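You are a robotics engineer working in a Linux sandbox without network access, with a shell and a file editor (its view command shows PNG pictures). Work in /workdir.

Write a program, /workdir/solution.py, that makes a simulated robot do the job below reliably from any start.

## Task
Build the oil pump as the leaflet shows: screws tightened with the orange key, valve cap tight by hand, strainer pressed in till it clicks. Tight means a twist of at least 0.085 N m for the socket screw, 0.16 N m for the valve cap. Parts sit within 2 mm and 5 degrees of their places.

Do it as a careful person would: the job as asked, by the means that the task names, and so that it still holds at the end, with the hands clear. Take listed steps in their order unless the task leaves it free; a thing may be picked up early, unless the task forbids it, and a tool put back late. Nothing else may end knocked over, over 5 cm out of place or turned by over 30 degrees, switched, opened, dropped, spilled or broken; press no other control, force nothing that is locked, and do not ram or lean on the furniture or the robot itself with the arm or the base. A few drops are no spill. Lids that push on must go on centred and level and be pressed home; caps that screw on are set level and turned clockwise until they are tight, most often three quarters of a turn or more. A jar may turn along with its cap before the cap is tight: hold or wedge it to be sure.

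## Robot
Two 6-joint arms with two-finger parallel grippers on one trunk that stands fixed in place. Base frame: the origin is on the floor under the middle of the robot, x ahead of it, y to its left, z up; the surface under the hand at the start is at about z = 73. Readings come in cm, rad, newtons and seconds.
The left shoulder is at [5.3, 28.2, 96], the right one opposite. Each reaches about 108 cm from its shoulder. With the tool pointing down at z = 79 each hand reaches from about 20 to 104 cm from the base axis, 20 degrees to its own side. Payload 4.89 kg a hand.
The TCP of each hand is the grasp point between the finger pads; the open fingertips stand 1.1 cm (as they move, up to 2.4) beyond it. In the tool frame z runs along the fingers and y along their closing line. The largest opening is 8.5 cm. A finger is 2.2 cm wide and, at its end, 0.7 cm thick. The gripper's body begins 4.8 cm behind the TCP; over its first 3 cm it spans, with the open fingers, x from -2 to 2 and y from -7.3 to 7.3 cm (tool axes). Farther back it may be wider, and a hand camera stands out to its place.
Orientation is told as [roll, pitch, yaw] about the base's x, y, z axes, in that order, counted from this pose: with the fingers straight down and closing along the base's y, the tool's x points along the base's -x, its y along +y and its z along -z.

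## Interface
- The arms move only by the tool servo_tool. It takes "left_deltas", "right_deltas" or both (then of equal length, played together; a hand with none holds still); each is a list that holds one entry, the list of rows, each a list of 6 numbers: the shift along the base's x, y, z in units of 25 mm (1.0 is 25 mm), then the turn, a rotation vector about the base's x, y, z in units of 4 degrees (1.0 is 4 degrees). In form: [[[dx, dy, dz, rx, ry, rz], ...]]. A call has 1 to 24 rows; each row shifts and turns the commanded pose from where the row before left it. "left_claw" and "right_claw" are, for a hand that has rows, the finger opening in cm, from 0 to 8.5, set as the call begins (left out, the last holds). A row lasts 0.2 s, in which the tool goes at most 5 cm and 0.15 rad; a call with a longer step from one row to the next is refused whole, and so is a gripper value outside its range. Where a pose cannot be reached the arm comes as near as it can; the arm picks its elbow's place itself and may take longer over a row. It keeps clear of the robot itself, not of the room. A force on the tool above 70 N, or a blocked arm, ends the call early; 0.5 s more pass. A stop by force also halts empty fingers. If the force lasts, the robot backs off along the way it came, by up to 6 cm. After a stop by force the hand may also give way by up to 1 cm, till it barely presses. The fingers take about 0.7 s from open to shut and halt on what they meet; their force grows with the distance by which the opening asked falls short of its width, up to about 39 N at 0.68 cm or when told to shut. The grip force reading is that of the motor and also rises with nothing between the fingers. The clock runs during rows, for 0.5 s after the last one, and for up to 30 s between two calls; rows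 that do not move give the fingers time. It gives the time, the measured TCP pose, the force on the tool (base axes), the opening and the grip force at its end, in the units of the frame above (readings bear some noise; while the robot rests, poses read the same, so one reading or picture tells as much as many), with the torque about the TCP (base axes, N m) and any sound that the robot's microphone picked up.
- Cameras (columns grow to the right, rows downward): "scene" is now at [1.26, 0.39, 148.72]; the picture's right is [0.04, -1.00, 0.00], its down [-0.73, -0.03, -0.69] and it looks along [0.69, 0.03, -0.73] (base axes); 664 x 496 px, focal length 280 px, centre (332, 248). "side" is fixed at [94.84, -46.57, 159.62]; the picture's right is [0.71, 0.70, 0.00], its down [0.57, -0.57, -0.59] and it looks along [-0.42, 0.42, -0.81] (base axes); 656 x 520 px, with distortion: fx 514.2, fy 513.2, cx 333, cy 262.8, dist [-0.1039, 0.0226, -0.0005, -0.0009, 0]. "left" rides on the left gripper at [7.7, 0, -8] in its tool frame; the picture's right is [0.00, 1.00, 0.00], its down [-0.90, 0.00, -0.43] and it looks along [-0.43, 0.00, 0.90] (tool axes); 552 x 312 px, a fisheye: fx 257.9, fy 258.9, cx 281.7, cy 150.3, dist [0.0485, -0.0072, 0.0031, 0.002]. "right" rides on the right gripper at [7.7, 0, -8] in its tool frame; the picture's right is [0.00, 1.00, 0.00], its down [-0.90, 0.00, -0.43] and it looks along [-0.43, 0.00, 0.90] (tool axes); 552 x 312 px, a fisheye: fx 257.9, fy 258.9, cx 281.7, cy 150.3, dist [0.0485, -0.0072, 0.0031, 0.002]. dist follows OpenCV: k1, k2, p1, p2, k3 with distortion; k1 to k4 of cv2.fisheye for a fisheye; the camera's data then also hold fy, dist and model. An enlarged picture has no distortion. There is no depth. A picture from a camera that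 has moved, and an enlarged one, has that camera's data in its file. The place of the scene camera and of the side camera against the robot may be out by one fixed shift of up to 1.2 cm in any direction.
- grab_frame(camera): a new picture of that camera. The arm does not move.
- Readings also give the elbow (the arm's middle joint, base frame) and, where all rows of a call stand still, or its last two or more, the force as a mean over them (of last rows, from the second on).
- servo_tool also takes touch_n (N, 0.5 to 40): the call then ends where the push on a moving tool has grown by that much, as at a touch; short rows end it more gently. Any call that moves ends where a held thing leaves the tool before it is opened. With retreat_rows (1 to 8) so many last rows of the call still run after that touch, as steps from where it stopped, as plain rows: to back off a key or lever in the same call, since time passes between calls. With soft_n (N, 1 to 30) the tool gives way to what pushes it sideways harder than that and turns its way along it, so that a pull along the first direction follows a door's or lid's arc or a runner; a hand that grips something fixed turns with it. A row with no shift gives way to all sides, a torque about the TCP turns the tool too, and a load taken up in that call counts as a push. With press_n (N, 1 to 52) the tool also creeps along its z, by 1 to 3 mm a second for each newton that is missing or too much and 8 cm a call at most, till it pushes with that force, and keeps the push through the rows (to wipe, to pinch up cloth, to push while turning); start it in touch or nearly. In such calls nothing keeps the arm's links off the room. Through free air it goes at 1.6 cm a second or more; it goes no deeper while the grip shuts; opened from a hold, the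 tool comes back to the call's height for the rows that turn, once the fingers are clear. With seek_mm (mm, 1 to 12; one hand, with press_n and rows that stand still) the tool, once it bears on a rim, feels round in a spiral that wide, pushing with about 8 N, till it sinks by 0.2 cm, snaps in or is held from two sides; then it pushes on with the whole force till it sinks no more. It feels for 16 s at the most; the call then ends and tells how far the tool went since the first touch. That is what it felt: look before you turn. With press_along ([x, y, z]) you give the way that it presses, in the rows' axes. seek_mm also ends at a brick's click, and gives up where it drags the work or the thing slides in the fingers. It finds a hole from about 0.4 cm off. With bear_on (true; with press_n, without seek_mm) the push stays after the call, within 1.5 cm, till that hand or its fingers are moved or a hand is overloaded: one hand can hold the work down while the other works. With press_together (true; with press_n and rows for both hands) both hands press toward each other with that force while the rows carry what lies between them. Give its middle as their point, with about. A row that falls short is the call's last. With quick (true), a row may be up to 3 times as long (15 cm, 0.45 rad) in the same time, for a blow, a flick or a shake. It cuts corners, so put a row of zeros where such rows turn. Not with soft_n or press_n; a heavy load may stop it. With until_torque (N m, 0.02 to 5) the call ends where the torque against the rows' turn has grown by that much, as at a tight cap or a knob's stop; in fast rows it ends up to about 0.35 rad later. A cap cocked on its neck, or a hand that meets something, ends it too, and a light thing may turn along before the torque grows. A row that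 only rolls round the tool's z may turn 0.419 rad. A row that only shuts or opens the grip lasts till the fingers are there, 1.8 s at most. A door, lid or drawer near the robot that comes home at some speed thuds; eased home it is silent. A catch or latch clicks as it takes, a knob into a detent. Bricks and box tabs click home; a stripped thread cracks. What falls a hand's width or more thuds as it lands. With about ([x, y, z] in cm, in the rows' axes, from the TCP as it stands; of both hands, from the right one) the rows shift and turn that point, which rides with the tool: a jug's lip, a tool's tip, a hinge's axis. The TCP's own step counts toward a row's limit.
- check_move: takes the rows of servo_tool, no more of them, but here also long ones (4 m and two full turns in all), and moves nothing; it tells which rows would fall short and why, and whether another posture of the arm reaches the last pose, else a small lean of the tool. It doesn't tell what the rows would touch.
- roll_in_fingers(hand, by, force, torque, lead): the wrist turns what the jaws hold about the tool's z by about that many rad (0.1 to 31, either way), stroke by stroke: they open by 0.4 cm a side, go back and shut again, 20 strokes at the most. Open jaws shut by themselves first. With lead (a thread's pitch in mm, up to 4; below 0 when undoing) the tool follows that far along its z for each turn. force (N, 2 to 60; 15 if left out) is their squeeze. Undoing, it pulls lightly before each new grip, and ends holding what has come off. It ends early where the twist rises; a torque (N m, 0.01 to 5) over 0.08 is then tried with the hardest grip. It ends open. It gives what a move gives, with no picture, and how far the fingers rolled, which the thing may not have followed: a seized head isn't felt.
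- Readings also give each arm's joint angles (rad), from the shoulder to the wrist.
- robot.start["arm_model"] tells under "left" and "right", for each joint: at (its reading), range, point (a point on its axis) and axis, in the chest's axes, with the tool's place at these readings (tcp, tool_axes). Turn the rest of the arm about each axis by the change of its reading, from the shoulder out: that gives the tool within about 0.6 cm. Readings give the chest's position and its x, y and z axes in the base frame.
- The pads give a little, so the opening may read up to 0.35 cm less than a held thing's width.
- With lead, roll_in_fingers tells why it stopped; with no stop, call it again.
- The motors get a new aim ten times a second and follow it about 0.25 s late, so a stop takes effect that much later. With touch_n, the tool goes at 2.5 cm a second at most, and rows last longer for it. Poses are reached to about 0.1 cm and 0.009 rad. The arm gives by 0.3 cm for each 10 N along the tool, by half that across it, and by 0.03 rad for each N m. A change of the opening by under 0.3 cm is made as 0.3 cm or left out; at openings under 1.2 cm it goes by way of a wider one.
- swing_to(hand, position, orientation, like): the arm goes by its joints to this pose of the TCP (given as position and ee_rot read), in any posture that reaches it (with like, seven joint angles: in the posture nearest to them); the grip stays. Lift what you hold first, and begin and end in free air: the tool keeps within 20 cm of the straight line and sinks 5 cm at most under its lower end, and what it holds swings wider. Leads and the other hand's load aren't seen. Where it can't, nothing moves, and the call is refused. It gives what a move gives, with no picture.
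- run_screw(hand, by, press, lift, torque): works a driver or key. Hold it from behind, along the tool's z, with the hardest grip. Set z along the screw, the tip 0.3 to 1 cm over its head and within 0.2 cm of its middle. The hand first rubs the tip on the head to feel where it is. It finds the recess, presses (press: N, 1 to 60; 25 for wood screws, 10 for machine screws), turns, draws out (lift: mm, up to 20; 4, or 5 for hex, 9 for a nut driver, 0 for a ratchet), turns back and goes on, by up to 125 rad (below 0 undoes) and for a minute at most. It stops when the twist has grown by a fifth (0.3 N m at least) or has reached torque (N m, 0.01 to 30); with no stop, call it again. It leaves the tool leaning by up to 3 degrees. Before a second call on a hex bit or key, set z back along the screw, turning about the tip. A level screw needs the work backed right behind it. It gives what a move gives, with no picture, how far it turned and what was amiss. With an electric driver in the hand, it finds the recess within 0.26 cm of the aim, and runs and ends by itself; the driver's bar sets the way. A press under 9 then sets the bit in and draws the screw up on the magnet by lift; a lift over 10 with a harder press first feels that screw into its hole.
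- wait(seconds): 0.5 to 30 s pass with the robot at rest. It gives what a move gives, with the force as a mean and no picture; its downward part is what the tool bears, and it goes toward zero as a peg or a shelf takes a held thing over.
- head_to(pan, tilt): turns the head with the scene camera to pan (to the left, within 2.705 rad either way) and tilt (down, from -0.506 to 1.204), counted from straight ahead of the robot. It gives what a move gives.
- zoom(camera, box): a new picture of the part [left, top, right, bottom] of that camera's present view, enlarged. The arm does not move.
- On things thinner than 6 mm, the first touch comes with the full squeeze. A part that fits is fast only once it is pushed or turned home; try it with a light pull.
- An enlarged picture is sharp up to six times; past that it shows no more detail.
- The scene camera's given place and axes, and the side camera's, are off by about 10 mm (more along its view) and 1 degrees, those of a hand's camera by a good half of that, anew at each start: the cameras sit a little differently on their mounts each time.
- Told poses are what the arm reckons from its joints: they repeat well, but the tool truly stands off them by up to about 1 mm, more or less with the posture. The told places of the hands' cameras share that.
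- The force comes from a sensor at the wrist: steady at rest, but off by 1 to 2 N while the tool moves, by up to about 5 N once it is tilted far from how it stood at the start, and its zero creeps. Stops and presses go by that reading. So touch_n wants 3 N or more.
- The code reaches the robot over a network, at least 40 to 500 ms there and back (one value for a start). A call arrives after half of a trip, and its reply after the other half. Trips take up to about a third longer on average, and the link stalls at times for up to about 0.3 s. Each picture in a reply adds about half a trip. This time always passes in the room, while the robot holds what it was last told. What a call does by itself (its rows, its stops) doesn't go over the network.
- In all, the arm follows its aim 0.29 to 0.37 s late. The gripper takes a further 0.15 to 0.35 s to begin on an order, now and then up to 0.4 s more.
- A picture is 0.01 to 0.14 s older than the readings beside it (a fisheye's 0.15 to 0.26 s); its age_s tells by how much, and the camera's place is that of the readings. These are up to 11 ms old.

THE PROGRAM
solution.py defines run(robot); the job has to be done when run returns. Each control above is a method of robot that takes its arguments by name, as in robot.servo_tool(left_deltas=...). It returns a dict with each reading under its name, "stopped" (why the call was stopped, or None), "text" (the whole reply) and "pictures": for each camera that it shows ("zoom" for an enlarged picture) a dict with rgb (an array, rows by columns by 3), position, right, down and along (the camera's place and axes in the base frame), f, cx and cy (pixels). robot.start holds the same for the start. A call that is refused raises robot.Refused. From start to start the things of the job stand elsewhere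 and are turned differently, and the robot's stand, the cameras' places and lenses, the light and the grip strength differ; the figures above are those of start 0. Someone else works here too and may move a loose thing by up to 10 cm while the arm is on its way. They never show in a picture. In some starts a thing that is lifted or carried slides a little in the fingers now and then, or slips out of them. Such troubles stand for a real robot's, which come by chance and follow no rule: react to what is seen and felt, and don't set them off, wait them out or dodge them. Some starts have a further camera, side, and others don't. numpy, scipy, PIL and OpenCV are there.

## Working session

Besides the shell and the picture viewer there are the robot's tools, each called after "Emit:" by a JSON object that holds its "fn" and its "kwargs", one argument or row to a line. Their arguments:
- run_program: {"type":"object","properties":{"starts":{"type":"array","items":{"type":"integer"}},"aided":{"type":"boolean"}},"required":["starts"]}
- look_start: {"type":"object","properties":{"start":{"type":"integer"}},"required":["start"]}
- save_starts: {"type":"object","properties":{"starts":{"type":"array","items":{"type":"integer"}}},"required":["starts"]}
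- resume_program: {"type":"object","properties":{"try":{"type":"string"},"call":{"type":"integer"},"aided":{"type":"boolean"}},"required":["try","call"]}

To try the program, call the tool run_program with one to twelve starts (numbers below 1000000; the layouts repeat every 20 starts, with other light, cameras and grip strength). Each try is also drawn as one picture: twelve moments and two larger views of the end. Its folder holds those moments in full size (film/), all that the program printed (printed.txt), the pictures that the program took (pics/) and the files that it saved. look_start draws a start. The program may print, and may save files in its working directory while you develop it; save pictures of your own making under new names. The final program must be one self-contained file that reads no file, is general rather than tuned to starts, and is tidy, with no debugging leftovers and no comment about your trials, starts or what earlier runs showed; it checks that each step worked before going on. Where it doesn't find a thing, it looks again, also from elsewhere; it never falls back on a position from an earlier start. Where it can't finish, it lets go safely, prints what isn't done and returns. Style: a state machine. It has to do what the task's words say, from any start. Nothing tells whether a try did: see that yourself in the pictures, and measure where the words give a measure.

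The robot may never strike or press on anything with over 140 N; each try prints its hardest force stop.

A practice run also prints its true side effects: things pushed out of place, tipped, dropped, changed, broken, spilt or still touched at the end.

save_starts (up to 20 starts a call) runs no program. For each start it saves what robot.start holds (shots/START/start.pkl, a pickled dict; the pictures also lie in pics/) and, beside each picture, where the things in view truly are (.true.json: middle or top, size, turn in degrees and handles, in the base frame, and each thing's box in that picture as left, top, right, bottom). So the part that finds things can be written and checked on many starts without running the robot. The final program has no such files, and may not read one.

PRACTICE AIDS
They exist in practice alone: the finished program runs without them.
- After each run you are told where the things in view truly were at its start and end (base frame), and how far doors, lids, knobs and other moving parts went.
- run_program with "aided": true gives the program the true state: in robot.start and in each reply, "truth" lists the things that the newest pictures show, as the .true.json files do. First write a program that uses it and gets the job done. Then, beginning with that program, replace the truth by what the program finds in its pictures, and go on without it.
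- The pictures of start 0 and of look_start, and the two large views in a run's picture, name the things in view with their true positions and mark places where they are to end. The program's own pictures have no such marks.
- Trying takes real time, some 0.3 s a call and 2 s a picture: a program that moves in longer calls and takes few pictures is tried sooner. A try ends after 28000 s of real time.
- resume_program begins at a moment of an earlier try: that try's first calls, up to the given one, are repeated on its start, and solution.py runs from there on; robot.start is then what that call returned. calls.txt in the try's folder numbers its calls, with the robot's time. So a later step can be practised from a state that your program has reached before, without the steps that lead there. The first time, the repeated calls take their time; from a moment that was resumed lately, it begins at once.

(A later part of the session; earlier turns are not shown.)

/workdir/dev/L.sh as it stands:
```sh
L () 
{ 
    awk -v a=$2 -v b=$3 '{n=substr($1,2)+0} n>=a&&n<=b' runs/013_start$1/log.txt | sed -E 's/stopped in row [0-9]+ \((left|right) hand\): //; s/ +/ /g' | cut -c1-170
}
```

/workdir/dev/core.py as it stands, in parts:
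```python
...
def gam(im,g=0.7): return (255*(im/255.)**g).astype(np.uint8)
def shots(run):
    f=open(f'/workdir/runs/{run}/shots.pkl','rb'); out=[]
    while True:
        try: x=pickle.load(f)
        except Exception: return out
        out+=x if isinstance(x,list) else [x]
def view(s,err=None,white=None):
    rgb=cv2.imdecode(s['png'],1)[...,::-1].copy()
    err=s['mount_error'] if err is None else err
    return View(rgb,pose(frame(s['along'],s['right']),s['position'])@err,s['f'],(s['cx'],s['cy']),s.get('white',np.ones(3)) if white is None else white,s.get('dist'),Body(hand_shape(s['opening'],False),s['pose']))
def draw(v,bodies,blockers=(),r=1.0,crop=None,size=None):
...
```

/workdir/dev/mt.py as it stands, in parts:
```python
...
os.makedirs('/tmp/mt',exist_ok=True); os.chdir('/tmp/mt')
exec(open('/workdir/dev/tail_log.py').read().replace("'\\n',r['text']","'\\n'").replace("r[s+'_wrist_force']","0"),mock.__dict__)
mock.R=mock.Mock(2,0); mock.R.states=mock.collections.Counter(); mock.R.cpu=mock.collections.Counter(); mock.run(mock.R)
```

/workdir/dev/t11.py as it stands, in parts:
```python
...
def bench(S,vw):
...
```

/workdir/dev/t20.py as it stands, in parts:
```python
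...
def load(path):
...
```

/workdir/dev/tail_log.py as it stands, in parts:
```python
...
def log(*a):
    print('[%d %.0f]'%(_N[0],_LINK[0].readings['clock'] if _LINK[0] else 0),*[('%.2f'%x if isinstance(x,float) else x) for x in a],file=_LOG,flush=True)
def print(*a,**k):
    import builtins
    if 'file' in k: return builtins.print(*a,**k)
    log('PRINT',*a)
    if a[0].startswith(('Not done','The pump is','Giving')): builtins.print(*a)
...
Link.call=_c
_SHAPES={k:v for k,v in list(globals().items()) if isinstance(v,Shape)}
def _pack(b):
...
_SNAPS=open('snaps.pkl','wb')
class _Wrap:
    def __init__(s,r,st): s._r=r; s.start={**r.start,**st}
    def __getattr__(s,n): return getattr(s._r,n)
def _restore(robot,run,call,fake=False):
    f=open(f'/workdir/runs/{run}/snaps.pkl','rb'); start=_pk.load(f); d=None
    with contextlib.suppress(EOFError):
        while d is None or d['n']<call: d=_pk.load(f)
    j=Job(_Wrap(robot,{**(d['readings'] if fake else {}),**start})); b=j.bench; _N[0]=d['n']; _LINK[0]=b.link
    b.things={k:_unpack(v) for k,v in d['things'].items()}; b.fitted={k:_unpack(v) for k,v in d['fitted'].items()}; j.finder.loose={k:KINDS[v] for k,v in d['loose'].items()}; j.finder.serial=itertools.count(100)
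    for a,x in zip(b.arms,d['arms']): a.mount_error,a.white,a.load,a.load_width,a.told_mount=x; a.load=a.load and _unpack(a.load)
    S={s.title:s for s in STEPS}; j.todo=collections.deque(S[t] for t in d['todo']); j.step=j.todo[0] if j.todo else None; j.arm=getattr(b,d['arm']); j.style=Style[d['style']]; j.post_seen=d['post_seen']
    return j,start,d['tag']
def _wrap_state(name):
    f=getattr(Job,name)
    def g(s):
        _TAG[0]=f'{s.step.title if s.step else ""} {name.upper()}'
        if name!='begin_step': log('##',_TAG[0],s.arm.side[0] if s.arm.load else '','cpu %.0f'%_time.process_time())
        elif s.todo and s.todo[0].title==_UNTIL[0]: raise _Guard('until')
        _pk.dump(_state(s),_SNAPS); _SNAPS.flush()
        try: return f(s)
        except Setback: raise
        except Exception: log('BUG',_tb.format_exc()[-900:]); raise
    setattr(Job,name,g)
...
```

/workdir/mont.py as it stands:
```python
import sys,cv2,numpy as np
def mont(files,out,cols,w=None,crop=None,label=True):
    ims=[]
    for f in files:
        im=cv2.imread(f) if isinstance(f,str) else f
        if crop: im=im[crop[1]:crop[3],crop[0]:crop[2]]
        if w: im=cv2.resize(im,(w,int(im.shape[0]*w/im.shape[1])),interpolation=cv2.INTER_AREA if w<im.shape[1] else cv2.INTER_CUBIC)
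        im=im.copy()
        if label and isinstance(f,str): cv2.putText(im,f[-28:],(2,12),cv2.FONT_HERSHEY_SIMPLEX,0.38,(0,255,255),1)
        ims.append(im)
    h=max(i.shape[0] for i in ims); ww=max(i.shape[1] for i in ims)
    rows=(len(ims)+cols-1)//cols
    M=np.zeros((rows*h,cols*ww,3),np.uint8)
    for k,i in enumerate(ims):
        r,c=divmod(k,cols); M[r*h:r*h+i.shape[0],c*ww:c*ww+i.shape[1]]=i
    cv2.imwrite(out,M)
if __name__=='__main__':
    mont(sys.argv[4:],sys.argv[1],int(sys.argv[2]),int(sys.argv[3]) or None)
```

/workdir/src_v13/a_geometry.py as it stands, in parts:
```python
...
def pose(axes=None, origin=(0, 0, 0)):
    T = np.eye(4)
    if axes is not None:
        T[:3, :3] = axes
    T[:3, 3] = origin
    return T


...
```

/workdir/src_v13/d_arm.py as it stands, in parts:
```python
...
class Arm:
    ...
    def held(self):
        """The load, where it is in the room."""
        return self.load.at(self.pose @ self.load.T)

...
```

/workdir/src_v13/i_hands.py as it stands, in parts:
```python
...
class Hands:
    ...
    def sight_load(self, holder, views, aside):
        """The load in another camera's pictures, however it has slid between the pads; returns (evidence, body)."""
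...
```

```bash
cd /workdir/dev && cat > rv.py <<'E'
# helpers to look at a logged run
from core import *
import os
_cwd=os.getcwd(); os.makedirs('/tmp/mt',exist_ok=True); os.chdir('/tmp/mt'); _src=open('/workdir/dev/tail_log.py').read()
exec(_src[_src.index('_SHAPES='):_src.index('_SNAPS=')]+_src[_src.index('class _Wrap'):_src.index('def _wrap_state')]); _N=[0]; _LINK=[0]; os.chdir(_cwd)
import pickle as _pk
class Rb:
    start={}
    class Refused(Exception): pass
def at(run,call):
    """job as it was at the last state begun at or before call"""
    f=open(f'/workdir/runs/{run}/snaps.pkl','rb'); pickle.load(f); n=0
    with contextlib.suppress(EOFError):
        while True:
            d=pickle.load(f)
            if d['n']>call: break
            n=d['n']
    return _restore(Rb(),run,n,True)[0]
@functools.lru_cache(2)
def SS(run): return {s['call']:s for s in shots(run)}
def views(run,a,b): return [(c,view(s)) for c,s in SS(run).items() if a<=c<=b]
def setpose(job,run,c): job.bench.link.readings.update(SS(run)[c]['readings'])
def label(im,t): cv2.putText(im,t,(2,12),0,.42,(0,255,255)); return im
def plain(v,n=300): return cv2.resize(gam(v.rgb[...,::-1]),(n,int(n*v.rgb.shape[0]/v.rgb.shape[1])),interpolation=cv2.INTER_AREA)
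E
cat > t40.py <<'E'
from rv import *
ims=[]
for a in sys.argv[1:]:
    st,c=a.split(':'); run=st if '_' in st else f'013_start{st}'; c=int(c); job=at(run,c); giver=job.arm
    V=[(k,v) for k,v in views(run,c-7,c) if 'HAND_OVER' in SS(run)[k]['tag']]; setpose(job,run,c)
    e,x=job.hands.sight_load(giver,[v for _,v in V],.15); print(a,e,(x.T-giver.held.T)[:3,3]@giver.pose[:3,:3])
    for k,v in V: ims.append(label(draw(v,[giver.held],[giver.fingers],r=.6,crop=2,size=250),f'{st} {k} believed'))
    ims+=[np.zeros((250,250,3),np.uint8)]*(3-len(V))
    for k,v in V: ims.append(label(draw(v,[x],[giver.fingers],r=.6,crop=2,size=250),f'fit {e:.2f}'))
    ims+=[np.zeros((250,250,3),np.uint8)]*(3-len(V))
mont(ims,'../v/a.png',6)
E
export OMP_NUM_THREADS=1 OPENBLAS_NUM_THREADS=1; python3 t40.py 11:281 11:298
```

```text
11:281 0.6718634377734352 [ 0.626 -0.02  -0.145]
11:298 0.6805370658859261 [-0.027 -0.006 -0.157]
```

View /workdir/v/a.png

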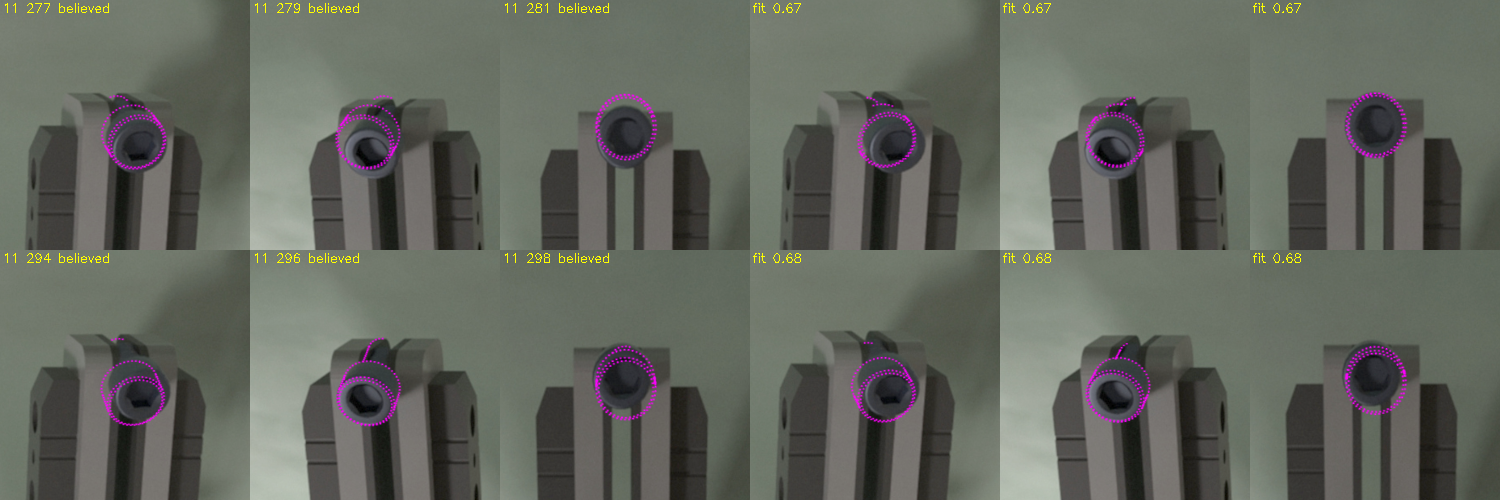

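```bash
cd /workdir && . dev/L.sh; L 19 127 160 | grep -v "servo"| head -20; echo; L 19 300 432 | head -62
```

```text
[149 238] PRINT short gear: the part does not go in
[149 238] ## short gear RECOVER l cpu 46
[151 241] ## short gear MEASURE l cpu 46
[155 253] sight_load 0.80 [ 0.95 0. -0.06] 12deg
[158 261] sight_load 0.97 [0.62 0. 0.31] 12deg
[159 265] measure [ 0.74 -0.04 5.4 ] [-0.21 -0. -0.98]
[159 265] ## short gear OFFER l cpu 49

[300 484] < servo l {'touch_n': 4} [56.75, -9.93, 81.44] [0.2, -0.1, 0.4] touch
[301 485] < servo l {'touch_n': 4} [56.75, -9.93, 81.44] [0.4, -0.1, 0.8] touch
[301 485] lower [ 0.04 -0.06 0.15]
[303 489] ## screw 1 CHECK cpu 62
[304 489] look_at_base 0.67 [-0.05 -0.03]
[305 489] inspect 1 1.13 [ 0.04 -0.03 0.09]
[305 489] ## screw 2 FIND cpu 63
[313 502] examine screw 5 0.71 [ 59.04 -37.84 74.34] ax[0.63 0.76 0.17] 0
[313 502] ## screw 2 PICK cpu 65
[313 502] choose_grip right ROUGH w 1.96 open 3.16 lean 0 worth 0.72
[319 514] close_on right 1.96 T [ 0.02 -0.96 2.11] [ 0. 0.99 -0.17]
[320 516] ## screw 2 LAY_DOWN r cpu 66
[322 522] < servo r {'touch_n': 4} [39.53, -29.6, 75.41] [0.9, 0.3, 0.4] touch
[323 524] < servo r {'touch_n': 4} [39.54, -29.58, 75.39] [0.8, -0.1, 0.8] touch
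[325 527] lay_down [ 39.51 -29.59 73.43] ax[0.63 0.76 0.16]
[325 527] ## screw 2 FIND cpu 66
[332 536] examine screw 14 0.74 [ 39.56 -29.72 73.44] ax[0.62 0.76 0.18] 0
[332 536] ## screw 2 PICK cpu 68
[332 536] choose_grip right FLANK w 0.58 open 1.78 lean 1 worth 1.11
[338 548] close_on right 0.47 T [-0.28 -0. 2.21] [-0.98 0. -0.19]
[339 550] ## screw 2 HAND_OVER r cpu 68
[347 564] sight_load 0.69 [ 0.09 -0.04 -0.24] 7deg
[352 574] close_on left 0.97 T [-0.01 -0. 3.87] [ 0. 0. -1.]
[355 583] ## screw 2 OFFER l cpu 72
[357 586] look_at_base 0.56 [0.13 0.01]
[358 586] look_at_load 0.17 [-0.16 -0.04 -0.03] 1deg
[358 586] ## screw 2 MEASURE l cpu 72
[362 599] sight_load 0.12 [ 0.78 -0. -0.21] 26deg
[365 606] sight_load 0.18 [-0.54 0. -0.6 ] 0deg
[366 611] PRINT screw 2: the part cannot be made out in the hand
[366 611] ## screw 2 RECOVER l cpu 75
[368 614] < servo l [39.82, -2.67, 85.84] [0.1, 0.0, 0.0] heard: thud
[368 614] ## screw 2 FIND cpu 75
[375 622] examine screw 7 0.69 [ 48.12 -33.44 73.95] ax[-0. 0.01 -1. ] 0
[375 622] ## screw 2 PICK cpu 76
[375 622] choose_grip right FLANK w 0.58 open 1.78 lean 45 worth 0.82
[381 634] close_on right 0.47 T [-0.33 0. 1.66] [-0.71 0. 0.71]
[382 636] ## screw 2 HAND_OVER r cpu 76
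[389 652] sight_load 0.81 [-0.19 -0.13 0.22] 3deg
[395 662] PRINT screw 2: the fingers shut to 0.00 cm instead of 1.00 cm
[395 662] ## screw 2 RECOVER r cpu 79
[397 666] ## screw 2 HAND_OVER r cpu 79
[406 683] sight_load 0.75 [ 0.34 0.1 -0.46] 2deg
[411 693] close_on left 0.97 T [-0. -0. 3.82] [ 0. 0. -1.]
[413 698] PRINT screw 2: the right arm finds no clear way
[413 698] ## screw 2 RECOVER l cpu 82
[415 700] ## screw 2 LAY_DOWN l cpu 82
[415 700] PRINT screw 2: the right arm finds no clear way
[415 700] ## screw 2 RECOVER l cpu 83
[417 703] ## screw 2 MEASURE l cpu 83
[417 703] PRINT screw 2: the right arm finds no clear way
[417 703] ## screw 2 RECOVER l cpu 83
[419 706] ## screw 2 MEASURE l cpu 83
[419 706] PRINT screw 2: the right arm finds no clear way
[419 706] ## screw 2 RECOVER l cpu 83
[421 709] ## screw 2 LAY_DOWN l cpu 83
[421 709] PRINT screw 2: the right arm finds no clear way
[421 709] ## screw 2 RECOVER l cpu 83
[423 711] ## screw 2 MEASURE l cpu 83
[423 711] PRINT screw 2: the right arm finds no clear way
[423 711] ## screw 2 RECOVER l cpu 83
[425 714] ## screw 2 MEASURE l cpu 83
```

```bash
cd /workdir && . dev/L.sh; L 15 440 807 | head -40; echo; L 14 880 1162 | grep -v -E "look_at_base|spot" | head -60
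```

```text
[440 804] ## screw 3 CHECK cpu 119
[441 804] look_at_base 0.64 [ 0.04 -0.01]
[442 804] inspect 1 1.03 [-0. 0.02 0.06]
[442 804] ## screw 1 tight FIND cpu 120
[450 819] examine key 1 1.09 [ 75.05 -34.08 79. ] ax[-0.01 0.02 1. ] 0
[450 819] ## screw 1 tight PICK cpu 122
[450 819] choose_grip right TOP w 1.60 open 2.80 lean 1 worth 0.00
[456 833] close_on right 1.59 T [-0.02 -0. 10.73] [ 0. 0. -1.]
[457 836] ## screw 1 tight MEASURE r cpu 123
[461 845] sight_load 1.10 [0.18 0.01 0.87] 1deg
[464 854] sight_load 1.11 [ 0.09 -0.02 0.86] 1deg
[465 859] measure [ 0.12 -0. 11.59] [-0.02 0. -1. ]
[465 859] ## screw 1 tight OFFER r cpu 125
[466 861] < servo r [59.14, 1.47, 93.9] [-0.5, 0.3, 0.1] heard: thud / the held thing left the tool
[466 861] PRINT screw 1 tight: the right arm was stopped: the held thing left the tool; the commanded pose is now the measured one
[466 861] ## screw 1 tight RECOVER r cpu 126
[468 864] ## screw 1 tight FIND cpu 126
[481 875] spot key ['0.49']
[481 875] spot key []
[487 888] examine key 18 0.27 [55.1 9.02 77.19] ax[-0.46 -0.79 0.4 ] 4
[501 901] spot key []
[514 916] spot key ['0.60']
[520 926] examine key 19 0.49 [52.42 5.91 74.99] ax[ 0.87 -0.35 0.34] 19
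[533 938] spot key []
[546 950] spot key []
[559 961] spot key []
[572 972] spot key []
[585 985] spot key []
[598 999] spot key []
[610 1008] spot key ['0.62']
[616 1019] examine key 20 0.53 [52.37 5.94 75.42] ax[ 0.78 -0.3 0.55] 20
[629 1031] spot key []
[641 1040] spot key []
[641 1040] PRINT screw 1 tight: no key is to be seen
[641 1040] ## screw 1 tight RECOVER cpu 148
[642 1044] ## screw 1 tight FIND cpu 148
[655 1054] spot key []
[668 1068] spot key []
[681 1082] spot key ['0.61']
[687 1092] examine key 21 0.49 [52.43 5.87 75.07] ax[ 0.82 -0.32 0.47] 16

[884 1987] close_on left 2.96 T [ 0.04 -0. 3.73] [ 0. 0. -1.]
[885 1990] ## valve cap OFFER l cpu 173
[888 1993] look_at_load 0.08 [ 0.08 -0.03 -0.01] 0deg
[891 1995] look_at_load 0.03 [-0.03 0.01 0.01] 0deg
[892 1997] ## valve cap FIT l cpu 174
[893 1998] < servo l {'touch_n': 4} [63.46, 1.87, 84.26] [-0.7, -0.1, 1.5] touch
[894 2000] < servo l {'touch_n': 4} [63.47, 1.87, 84.26] [-0.5, -0.2, 1.5] touch
[895 2017] < servo l {'press_n': 8, 'seek_mm': 3} [63.76, 1.93, 84.23] [-3.5, -0.7, 8.0] 
[896 2018] < servo l {'touch_n': 4} [63.74, 1.88, 84.24] [-0.8, -0.4, 2.1] touch
[897 2020] < servo l {'touch_n': 4} [63.76, 1.92, 84.24] [-1.3, -0.5, 1.9] touch
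[898 2037] < servo l {'press_n': 8, 'seek_mm': 3} [63.97, 2.07, 84.19] [-3.3, -1.2, 7.2] 
[899 2038] < servo l {'touch_n': 4} [64.02, 2.02, 84.21] [-1.5, -0.4, 2.4] touch
[900 2039] < servo l {'touch_n': 4} [63.97, 2.05, 84.21] [-1.0, -0.7, 2.0] touch
[900 2039] PRINT valve cap: the part does not go in
[900 2039] ## valve cap RECOVER l cpu 174
[902 2043] ## valve cap MEASURE l cpu 174
[906 2054] sight_load 0.90 [ 0.19 -0. -0.76] 4deg
[909 2061] sight_load 0.86 [ 0.04 -0. -0.01] 3deg
[910 2065] measure [ 0.27 -0.02 2.98] [-0.07 -0. -1. ]
[910 2065] ## valve cap OFFER l cpu 176
[913 2068] look_at_load 0.12 [0.12 0.02 0.02] 0deg
[916 2070] look_at_load inf [0. 0. 0.] 0deg
[917 2071] < servo l {'touch_n': 5} [63.57, 1.88, 84.25] [-0.8, -1.0, 2.2] touch
[918 2073] < servo l {'touch_n': 5} [63.64, 1.83, 84.25] [-0.8, 0.1, 1.6] touch
[918 2073] ## valve cap FIT l cpu 176
[919 2074] < servo l {'touch_n': 4} [63.61, 1.83, 84.25] [-0.6, 0.0, 1.7] touch
[920 2075] < servo l {'touch_n': 4} [63.62, 1.83, 84.25] [-0.6, -0.2, 1.4] touch
[921 2093] < servo l {'press_n': 8, 'seek_mm': 3} [63.84, 1.76, 84.2] [-2.6, 0.7, 9.3] 
[922 2094] < servo l {'touch_n': 4} [63.86, 1.76, 84.22] [-0.9, -0.1, 1.7] touch
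[923 2095] < servo l {'touch_n': 4} [63.87, 1.74, 84.22] [-1.0, 0.2, 1.3] touch
[924 2113] < servo l {'press_n': 8, 'seek_mm': 3} [63.71, 1.79, 84.22] [1.4, -1.2, 8.6] 
[925 2114] < servo l {'touch_n': 4} [63.67, 1.79, 84.24] [0.2, -0.5, 1.9] touch
[926 2115] < servo l {'touch_n': 4} [63.72, 1.84, 84.24] [-0.3, -0.3, 2.0] touch
[926 2115] PRINT valve cap: the part does not go in
[926 2115] ## valve cap RECOVER l cpu 176
[928 2119] ## valve cap LAY_DOWN l cpu 176
[930 2123] < servo l {'touch_n': 4} [49.35, 4.28, 77.12] [-0.6, 0.1, 1.6] touch
[931 2124] < servo l {'touch_n': 4} [49.35, 4.28, 77.11] [-0.5, 0.1, 2.2] touch
[933 2128] lay_down [49.15 4.25 75.4 ] ax[0. 0. 1.]
[933 2128] ## valve cap FIND cpu 176
[940 2136] examine cap 25 0.76 [49.44 4.22 74.3 ] ax[0. 0. 1.] 0
[940 2136] ## valve cap PICK cpu 178
[940 2136] choose_grip left TOP w 3.00 open 4.20 lean 0 worth 0.00
[946 2147] close_on left 2.92 T [-0.01 -0. 3.64] [ 0. 0. -1.]
[947 2150] ## valve cap OFFER l cpu 178
[950 2152] look_at_load 0.04 [-0.03 -0.03 -0.02] 0deg
[953 2154] look_at_load 0.03 [-0.03 -0.01 0.01] 0deg
[954 2156] ## valve cap FIT l cpu 178
[955 2157] < servo l {'touch_n': 4} [63.35, 1.89, 84.03] [-0.3, -0.4, 2.1] touch
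[956 2159] < servo l {'touch_n': 4} [63.36, 1.88, 84.03] [-0.5, -0.1, 1.9] touch
[957 2176] < servo l {'press_n': 8, 'seek_mm': 3} [63.58, 1.97, 84.04] [-4.3, -0.2, 7.5] 
[958 2177] < servo l {'touch_n': 4} [63.64, 1.9, 84.02] [-0.5, -0.2, 2.5] touch
[959 2178] < servo l {'touch_n': 4} [63.61, 1.95, 84.05] [-0.9, -0.4, 2.0] touch
[960 2196] < servo l {'press_n': 8, 'seek_mm': 3} [63.84, 2.04, 84.03] [-3.2, -0.1, 7.9] 
[961 2197] < servo l {'touch_n': 4} [63.87, 2.04, 84.04] [-1.4, -0.5, 2.6] touch
[962 2198] < servo l {'touch_n': 4} [63.86, 2.03, 84.05] [-1.2, -0.3, 1.8] touch
[962 2198] PRINT valve cap: the part does not go in
[962 2198] ## valve cap RECOVER l cpu 178
[964 2202] ## valve cap MEASURE l cpu 178
[967 2211] sight_load 0.93 [ 0.34 -0. -0.01] 4deg
```

```bash
cd /workdir && ls && wc -l src/*.py && cat mk.sh && ls dev runs | head -100
```

```text
__pycache__
dev
mk.sh
mont.py
pics
runs
shots
solution.py
src
src_old
src_v13
start0
tab.py
v
   327 src/a_geometry.py
    64 src/b_things.py
   199 src/c_vision.py
   210 src/d_arm.py
   185 src/e_search.py
   352 src/f_bench.py
   147 src/g_grips.py
   163 src/h_finder.py
   179 src/i_hands.py
   202 src/j_fitter.py
   284 src/k_job.py
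  2312 total
#!/bin/bash
cd /workdir; cat src/*.py > solution.py; for f in "$@"; do cat dev/$f.py >> solution.py; done; python3 -m py_compile solution.py; rm -rf runs/*/pics
dev:
L.sh
agg.py
cal.pkl
col.pkl
core.py
e1.py
e2.py
e3.py
e3lib.py
e4.py
ed.py
fitdim.py
he.json
ld.py
lib0.py
m1.py
m2.py
mock.py
mt.py
o1.txt
o2.txt
ortho.py
poses.pkl
rv.py
t1.py
t10.py
t11.py
t12.py
t13.py
t2.py
t20.py
t21.py
t22.py
t3.py
t30.py
t31.py
t32.py
t33.py
t34.py
t35.py
t36.py
t37.py
t38.py
t4.py
t40.py
t5.py
t6.py
t7.py
t8.py
t9.py
t_cal.py
t_show.py
tail_log.py
world0.pkl
world1.pkl
world12.pkl
world13.pkl
world16.pkl
world17.pkl
world2.pkl
world3.pkl
world4.pkl
world6.pkl
world7.pkl
world9.pkl

runs:
002_start0
003_start0
003_start17
004_start0
004_start1
004_start12
004_start13
004_start16
004_start17
004_start2
004_start3
004_start4
004_start6
004_start7
004_start9
005_start2
006_start2
007_start2
008_start2
009_start2
010_start2
011_start2
012_start2
013_start10
013_start11
013_start14
013_start15
013_start18
013_start19
013_start22
013_start37
013_start5
```

```bash
cd /workdir && cat src/a_geometry.py src/b_things.py
```

```text
"""Builds the oil pump of the leaflet with two arms and their hand cameras.

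Lengths are in cm, angles in rad, forces in N. A pose is a 4 x 4 matrix in the
base frame. Each part's own z axis points the way that is up in the finished
pump, and its origin lies in the middle of its lower end.
"""
import collections
import contextlib
import copy
import enum
import functools
import itertools

import cv2
import numpy as np
from numpy.lib.stride_tricks import sliding_window_view
from scipy import ndimage
from scipy.spatial.transform import Rotation

X, Y, Z = np.eye(3)


class Setback(Exception):
    """Something did not work out; the message says how."""


class NotFound(Setback):
    """A part is nowhere on the table."""


class NoWay(Setback):
    """An arm cannot get to where it should."""


class PumpMoved(Setback):
    """The pump has to be found anew."""


# ------------------------------------------------------------------ geometry

def unit(v):
    v = np.asarray(v, float)
    return v / np.maximum(np.linalg.norm(v, axis=-1, keepdims=True), 1e-12)


def rot(vector):
    return Rotation.from_rotvec(vector).as_matrix()


def rotvec(matrix):
    return Rotation.from_matrix(matrix).as_rotvec()


def pose(axes=None, origin=(0, 0, 0)):
    T = np.eye(4)
    if axes is not None:
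        T[:3, :3] = axes
    T[:3, 3] = origin
    return T


def shift(x=0.0, y=0.0, z=0.0):
    return pose(origin=(x, y, z))


def inv(T):
    return pose(T[:3, :3].T, -T[:3, :3].T @ T[:3, 3])


def apply(T, points):
    return np.asarray(points, float) @ T[:3, :3].T + T[:3, 3]


def moved(T, by):
    return shift(*by) @ T


def turned(T, vector, about):
    """The pose T after a turn by the rotation vector about a point."""
    R = rot(vector)
    return pose(R, about - R @ about) @ T


def frame(z, x=X):
    """Axes with this z, and an x as near as can be to the given one."""
    z = unit(z)
    y = np.cross(z, x)
    y = unit(y if np.linalg.norm(y) > 1e-6 else np.cross(z, np.roll(x, 1)))
    return np.column_stack([np.cross(y, z), y, z])


def bearing(azimuth, tilt=np.pi / 2):
    """The direction that leans from the vertical by tilt, toward the azimuth."""
    return np.array([np.cos(azimuth) * np.sin(tilt), np.sin(azimuth) * np.sin(tilt), np.cos(tilt)])


def angle(a, b):
    return float(np.arccos(np.clip(unit(a) @ unit(b), -1, 1)))


def turn_between(a, b):
    """The angle by which two poses are turned against each other."""
    return float(np.arccos(np.clip((np.sum(a[:3, :3] * b[:3, :3]) - 1) / 2, -1, 1)))


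def halfway(a, b):
    step = inv(a) @ b
    return a @ pose(rot(rotvec(step[:3, :3]) / 2), step[:3, 3] / 2)


def heading(T):
    return float(np.arctan2(T[1, 0], T[0, 0]))


def spread(low, high, step):
    """The middles of equal pieces, at most step long, between low and high."""
    count = max(1, int(np.ceil((high - low) / step - 1e-9)))
    return low + (high - low) * (np.arange(count) + 0.5) / count


def grid(*axes):
    return np.stack(np.meshgrid(*axes, indexing='ij'), -1)


def arc(x, y, z, radius, step, first=0.0, last=2 * np.pi):
    """Points and tangents along a level circle."""
    a = spread(first, last, min(step / radius, 0.4))
    points = np.column_stack([x + radius * np.cos(a), y + radius * np.sin(a), np.full(len(a), z)])
    return points, np.column_stack([-np.sin(a), np.cos(a), 0 * a])


def segment(start, end, step):
    """Points and tangents along a straight edge."""
    start, way = np.asarray(start, float), np.subtract(end, start)
    length = np.linalg.norm(way)
    points = start + spread(0, length, step)[:, None] * way / length
    return points, np.tile(way / length, (len(points), 1))


def joined(pieces):
    return tuple(np.concatenate(column) for column in zip(*pieces))


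class Post:
    """An upright cylinder with bevelled ends."""

    def __init__(self, radius, z0, z1, stuff=None, bevel=(0.0, 0.0), at=(0.0, 0.0), edged=True):
        self.radius, self.z0, self.z1, self.stuff = radius, z0, z1, stuff
        self.bevel, self.at, self.edged = bevel, np.array(at, float), edged
        self.low = np.array([at[0] - radius, at[1] - radius, z0])
        self.high = np.array([at[0] + radius, at[1] + radius, z1])

    def distance(self, p):
        side = np.hypot(p[..., 0] - self.at[0], p[..., 1] - self.at[1]) - self.radius
        below, above = self.z0 - p[..., 2], p[..., 2] - self.z1
        end = np.maximum(below, above)
        d = np.where((side > 0) & (end > 0), np.hypot(side, end), np.maximum(side, end))
        if any(self.bevel):
            cut = np.maximum(below + self.bevel[0], above + self.bevel[1]) + side
            d = np.maximum(d, cut * 0.7071)
        return d

    def edges(self, step):
        rims = {(self.z0, self.radius - self.bevel[0]), (self.z0 + self.bevel[0], self.radius),
                (self.z1, self.radius - self.bevel[1]), (self.z1 - self.bevel[1], self.radius)}
        return [arc(*self.at, z, r, step) for z, r in sorted(rims)]

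    def flanks(self, eye, step):
        """The two lines along which the eye grazes the cylinder."""
        way = eye[:2] - self.at
        far = np.linalg.norm(way)
        if far < 1.05 * self.radius or far < 0.12 * abs(eye[2] - self.z1):
            return []
        lines = []
        for sign in (-1, 1):
            a = np.arctan2(way[1], way[0]) + sign * np.arccos(self.radius / far)
            x, y = self.at + self.radius * np.array([np.cos(a), np.sin(a)])
            lines.append(segment((x, y, self.z0 + self.bevel[0]), (x, y, self.z1 - self.bevel[1]), step))
        return lines

    def surface(self, step):
        inner = self.radius - max(self.bevel)
        low, high = self.z0 + self.bevel[0], self.z1 - self.bevel[1]
        rings = [(z, self.radius) for z in np.linspace(low, high, int((high - low) / step) + 2)]
        rings += [(z, r) for z in (self.z0, self.z1) for r in spread(0, inner, step)]
        return np.concatenate([arc(*self.at, z, r, step)[0] for z, r in rings])


class Block:
    """A box along the axes; its upright edges may be rounded."""

    def __init__(self, xs, ys, zs, stuff=None, corner=0.0, edged=True):
        self.low, self.high = np.array([xs, ys, zs], float).T
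        self.stuff, self.corner, self.edged = stuff, corner, edged

    def distance(self, p):
        q = np.abs(p - (self.low + self.high) / 2) - (self.high - self.low) / 2
        a, b, end = q[..., 0] + self.corner, q[..., 1] + self.corner, q[..., 2]
        side = np.where((a > 0) & (b > 0), np.hypot(a, b), np.maximum(a, b)) - self.corner
        return np.where((side > 0) & (end > 0), np.hypot(side, end), np.maximum(side, end))

    def edges(self, step):
        (x0, y0, z0), (x1, y1, z1), c = self.low, self.high, self.corner
        lines = [segment((x0 + c, y, z), (x1 - c, y, z), step) for y in (y0, y1) for z in (z0, z1)]
        lines += [segment((x, y0 + c, z), (x, y1 - c, z), step) for x in (x0, x1) for z in (z0, z1)]
        if not c:
            lines += [segment((x, y, z0), (x, y, z1), step) for x in (x0, x1) for y in (y0, y1)]
        return lines

    def flanks(self, eye, step):
        return []

    def surface(self, step):
        counts = np.ceil((self.high - self.low) / step).astype(int) + 1
        points = grid(*map(np.linspace, self.low, self.high, counts)).reshape(-1, 3)
        return points[((points == self.low) | (points == self.high)).any(1)]


class Bar(Block):
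    """A box with all its edges rounded."""

    def distance(self, p):
        q = np.abs(p - (self.low + self.high) / 2) - (self.high - self.low) / 2 + self.corner
        return np.linalg.norm(np.maximum(q, 0), axis=-1) + np.minimum(q.max(-1), 0) - self.corner

    def edges(self, step):
        return []

    def flanks(self, eye, step):
        core = Block(*zip(self.low + self.corner, self.high - self.corner))
        points, tangents = joined(core.edges(step))
        across = self.corner * unit(np.cross(tangents, points - eye))
        lines = [(points + across, tangents), (points - across, tangents)]
        return [(p[self.distance(p) > -1e-3], t[self.distance(p) > -1e-3]) for p, t in lines]


class Shape:
    """A rigid thing made of posts and blocks; marks are further edges on it, such as holes."""

    def __init__(self, solids, marks=(), step=0.2):
        self.solids, self.step = solids, step
        self.round = all(isinstance(s, Post) and not s.at.any() for s in solids)
        self.low = np.min([s.low for s in solids], 0)
        self.high = np.max([s.high for s in solids], 0)
        self.middle = (self.low + self.high) / 2
        self.reach = float(np.linalg.norm(self.high - self.low) / 2)
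        self.marks = list(marks)
        self._edges, self._surface, self._looks = None, {}, {}

    def distance(self, points):
        return np.minimum.reduce([s.distance(points) for s in self.solids])

    def surface(self, step):
        """Points on the outside."""
        if step not in self._surface:
            points = np.concatenate([s.surface(step) for s in self.solids])
            self._surface[step] = points[self.distance(points) > -1e-3]
        return self._surface[step]

    def hides(self, points, eye, margin=-0.012):
        """Which points lie behind this shape, seen from the eye."""
        way = unit(eye - points)
        with np.errstate(divide='ignore', invalid='ignore'):
            a, b = (self.low - 0.3 - points) / way, (self.high + 0.3 - points) / way
        enter = np.maximum(np.nanmax(np.minimum(a, b), 1), 0.03)
        leave = np.minimum(np.nanmin(np.maximum(a, b), 1), np.linalg.norm(eye - points, axis=1) - 2.5)
        hidden, crossing = np.zeros(len(points), bool), leave > enter
        if crossing.any():
            t = enter[crossing, None] + (leave - enter)[crossing, None] * np.linspace(0, 1, 26) ** 1.6
            samples = points[crossing, None] + t[..., None] * way[crossing, None]
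            hidden[crossing] = self.distance(samples).min(1) < margin
        return hidden

    def outline(self, eye):
        """Points and tangents of the edges that the eye sees."""
        edged = [s for s in self.solids if s.edged]
        if self._edges is None:
            self._edges = joined([e for s in edged for e in s.edges(self.step)] + self.marks)
        points, tangents = joined([self._edges] + [f for s in edged for f in s.flanks(eye, self.step)])
        seen = ~self.hides(points, eye)
        return points[seen], tangents[seen]

    def look(self, way):
        """How the shape looks from a direction: its outline, and by stuff the points on it and around it."""
        key = tuple(np.round(unit(way) * 9).astype(int))
        if key not in self._looks:
            axes, line = frame(key), np.linspace(-1, 1, 33) * self.reach
            rays = self.middle + grid(1.2 * line, 1.2 * line, -line).reshape(-1, len(line), 3) @ axes.T
            gaps = np.array([s.distance(rays) for s in self.solids])
            gap = gaps.min(0)
            first = np.arange(len(rays)), np.maximum(gap, 0).argmin(1)
            stuff = np.array([s.stuff for s in self.solids])[gaps.argmin(0)[first]]
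            nearest = gap.min(1) / self.reach
            on, around = nearest < -0.03, (nearest > 0.07) & (nearest < 0.18)
            patches = {name: (rays[first][on & (stuff == name)], rays[first][around & (stuff == name)])
                       for name in set(stuff[on])}
            self._looks[key] = self.outline(self.middle + 25 * axes[:, 2]), patches
        return self._looks[key]


class Body:
    """A shape at a pose."""

    def __init__(self, shape, T):
        self.shape, self.T = shape, T

    @property
    def middle(self):
        return apply(self.T, self.shape.middle)

    @property
    def axis(self):
        return self.T[:3, 2]

    @property
    def bottom(self):
        return float(apply(self.T, self.shape.surface(0.2))[:, 2].min())

    def at(self, T):
        return Body(self.shape, T)

    def distance(self, points):
        return self.shape.distance(apply(inv(self.T), points))

    def hides(self, points, eye, margin):
        back = inv(self.T)
        return self.shape.hides(apply(back, points), apply(back, eye), margin)


# -------------------------------------------------------------------- things

FACE = 4.6
COVER_THICKNESS = 0.8
GEAR_SEATS = (-1.5, 0.0), (1.5, 0.0)
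PIN_HOLES = (-3.6, 1.9), (3.6, 1.9)
SCREW_HOLES = (-3.8, -1.9), (3.8, -1.9), (0.0, 2.2)
VALVE, INLET = (-6.4, 0.0), (6.6, 0.0)
PLATE_TOP = 1.4
BOARD_TOP = 0.9

PUMP = Shape(
    [Block((-9, 9), (-5.5, 5.5), (0, PLATE_TOP), 'blue'),
     Block((-4.6, 4.6), (-2.8, 2.8), (1.4, FACE), 'steel', corner=1.0),
     Block((-1.2, 1.2), (-5.0, 5.0), (1.4, 2.3), 'steel', edged=False),
     Block((-6, 6), (-0.8, 0.8), (1.4, 3.6), 'steel', edged=False),
     Post(1.4, 1.4, 5.15, 'steel', at=VALVE), Post(1.0, 5.15, 6.0, 'steel', at=VALVE, edged=False),
     Post(1.4, 1.4, 5.6, 'steel', at=INLET)],
    [arc(*at, FACE, 0.405, 0.13) for at in PIN_HOLES] + [arc(*at, FACE, 0.3, 0.1) for at in SCREW_HOLES]
    + [arc(x, y, FACE, 1.785, 0.3, np.arctan2(0, x) - 1.9, np.arctan2(0, x) + 1.9) for x, y in GEAR_SEATS]
    + [arc(*VALVE, 6.0, 0.615, 0.2), arc(*INLET, 5.6, 0.81, 0.2)], step=0.4)

COVER = Shape(
    [Block((-4.6, 4.6), (-2.8, 2.8), (0, COVER_THICKNESS), 'green', corner=1.0)]
    + [Post(1.05, COVER_THICKNESS, 1.3, 'green', at=at) for at in GEAR_SEATS],
    [arc(*at, z, 0.42, 0.13) for at in PIN_HOLES for z in (0, COVER_THICKNESS)]
    + [arc(*at, z, 0.33, 0.1) for at in SCREW_HOLES for z in (0, COVER_THICKNESS)]
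    + [arc(*at, z, 0.63, 0.2) for at in GEAR_SEATS for z in (0, 1.3)], step=0.3)


def gear_shape(height, stuff):
    return Shape([Post(0.6, 0, 1.0, 'steel', (0.12, 0)), Post(0.6, 2.6, height, 'steel', (0, 0.12)),
                  Post(1.14, 1.0, 2.6, stuff, edged=False), Post(1.7, 1.12, 2.48, stuff, edged=False)],
                 [arc(0, 0, z, 1.14, 0.15) for z in (1.0, 2.6)], step=0.13)


LONG_GEAR = gear_shape(6.4, 'steel')
SHORT_GEAR = gear_shape(4.2, 'black')
PIN = Shape([Post(0.395, 0, 2.4, 'brass', (0.11, 0.11))], step=0.1)
SCREW = Shape([Post(0.29, 0, 1.3, 'black', (0.08, 0)), Post(0.5, 1.3, 1.9, 'black', (0, 0.04))], step=0.07)
PLUNGER = Shape([Post(0.6, 0, 1.4, 'steel', (0.1, 0.1)), Post(0.3, 1.4, 4.4, 'steel', (0, 0.06))], step=0.13)
SPRING = Shape([Post(0.53, 0, 3.2, 'red')], step=0.11)
CAP = Shape([Post(1.5, 0, 2.6, 'brass', (0, 0.15))], [arc(0, 0, 0, 0.95, 0.2)], step=0.2)
STRAINER = Shape([Post(0.7, 0, 1.2, 'steel', (0.12, 0)), Post(1.0, 1.2, 2.6, 'black'),
                  Post(2.1, 2.6, 3.8, 'black', (0.2, 0)), Post(2.1, 3.5, 4.0, 'black', (0, 0.2), edged=False),
                  Post(1.8, 3.7, 4.005, 'steel', edged=False)], step=0.18)
KEY = Shape([Post(0.27, 0, 8.6, 'steel'), Bar((-3.6, 3.6), (-0.8, 0.8), (8.6, 10.2), 'orange', corner=0.4)], step=0.2)
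KEY_POST = Shape([Post(1.0, BOARD_TOP, 4.9, 'wood')], [arc(0, 0, 4.9, 0.375, 0.1)], step=0.2)
KEY_POST_ON_BOARD = shift(7.0, 4.0)


def board_shape(rings, others=()):
    return Shape([Block((-12.5, 12.5), (-12, 12), (0, BOARD_TOP), 'wood'), *others]
                 + [Post(radius, BOARD_TOP, top, 'wood', at=at) for at, radius, top in rings], step=0.5)


GEAR_BOARD = board_shape([((-7, 3), 1.4, 1.9), ((8.5, 2), 1.3, 1.9), ((-4.5, -6.5), 1.25, 1.7),
                          ((1, -6.5), 1.3, 1.7), ((8.5, -6.5), 1.3, 1.9)])
COVER_BOARD = board_shape([((x, -7), 1.08, 1.7) for x in (-9, -4)] + [((x, -7), 0.92, 1.7) for x in (1, 5.5, 10)],
                          [Block((x - 0.4, x + 0.4), (2.3, 6.7), (BOARD_TOP, 1.7), 'wood') for x in (-8, -3)])
LEAFLET_LEAN = np.radians(30)
LEAFLET = Shape([Block((0, 0.6), (-21, 21), (0, 30), 'paper')], step=1.0)
```

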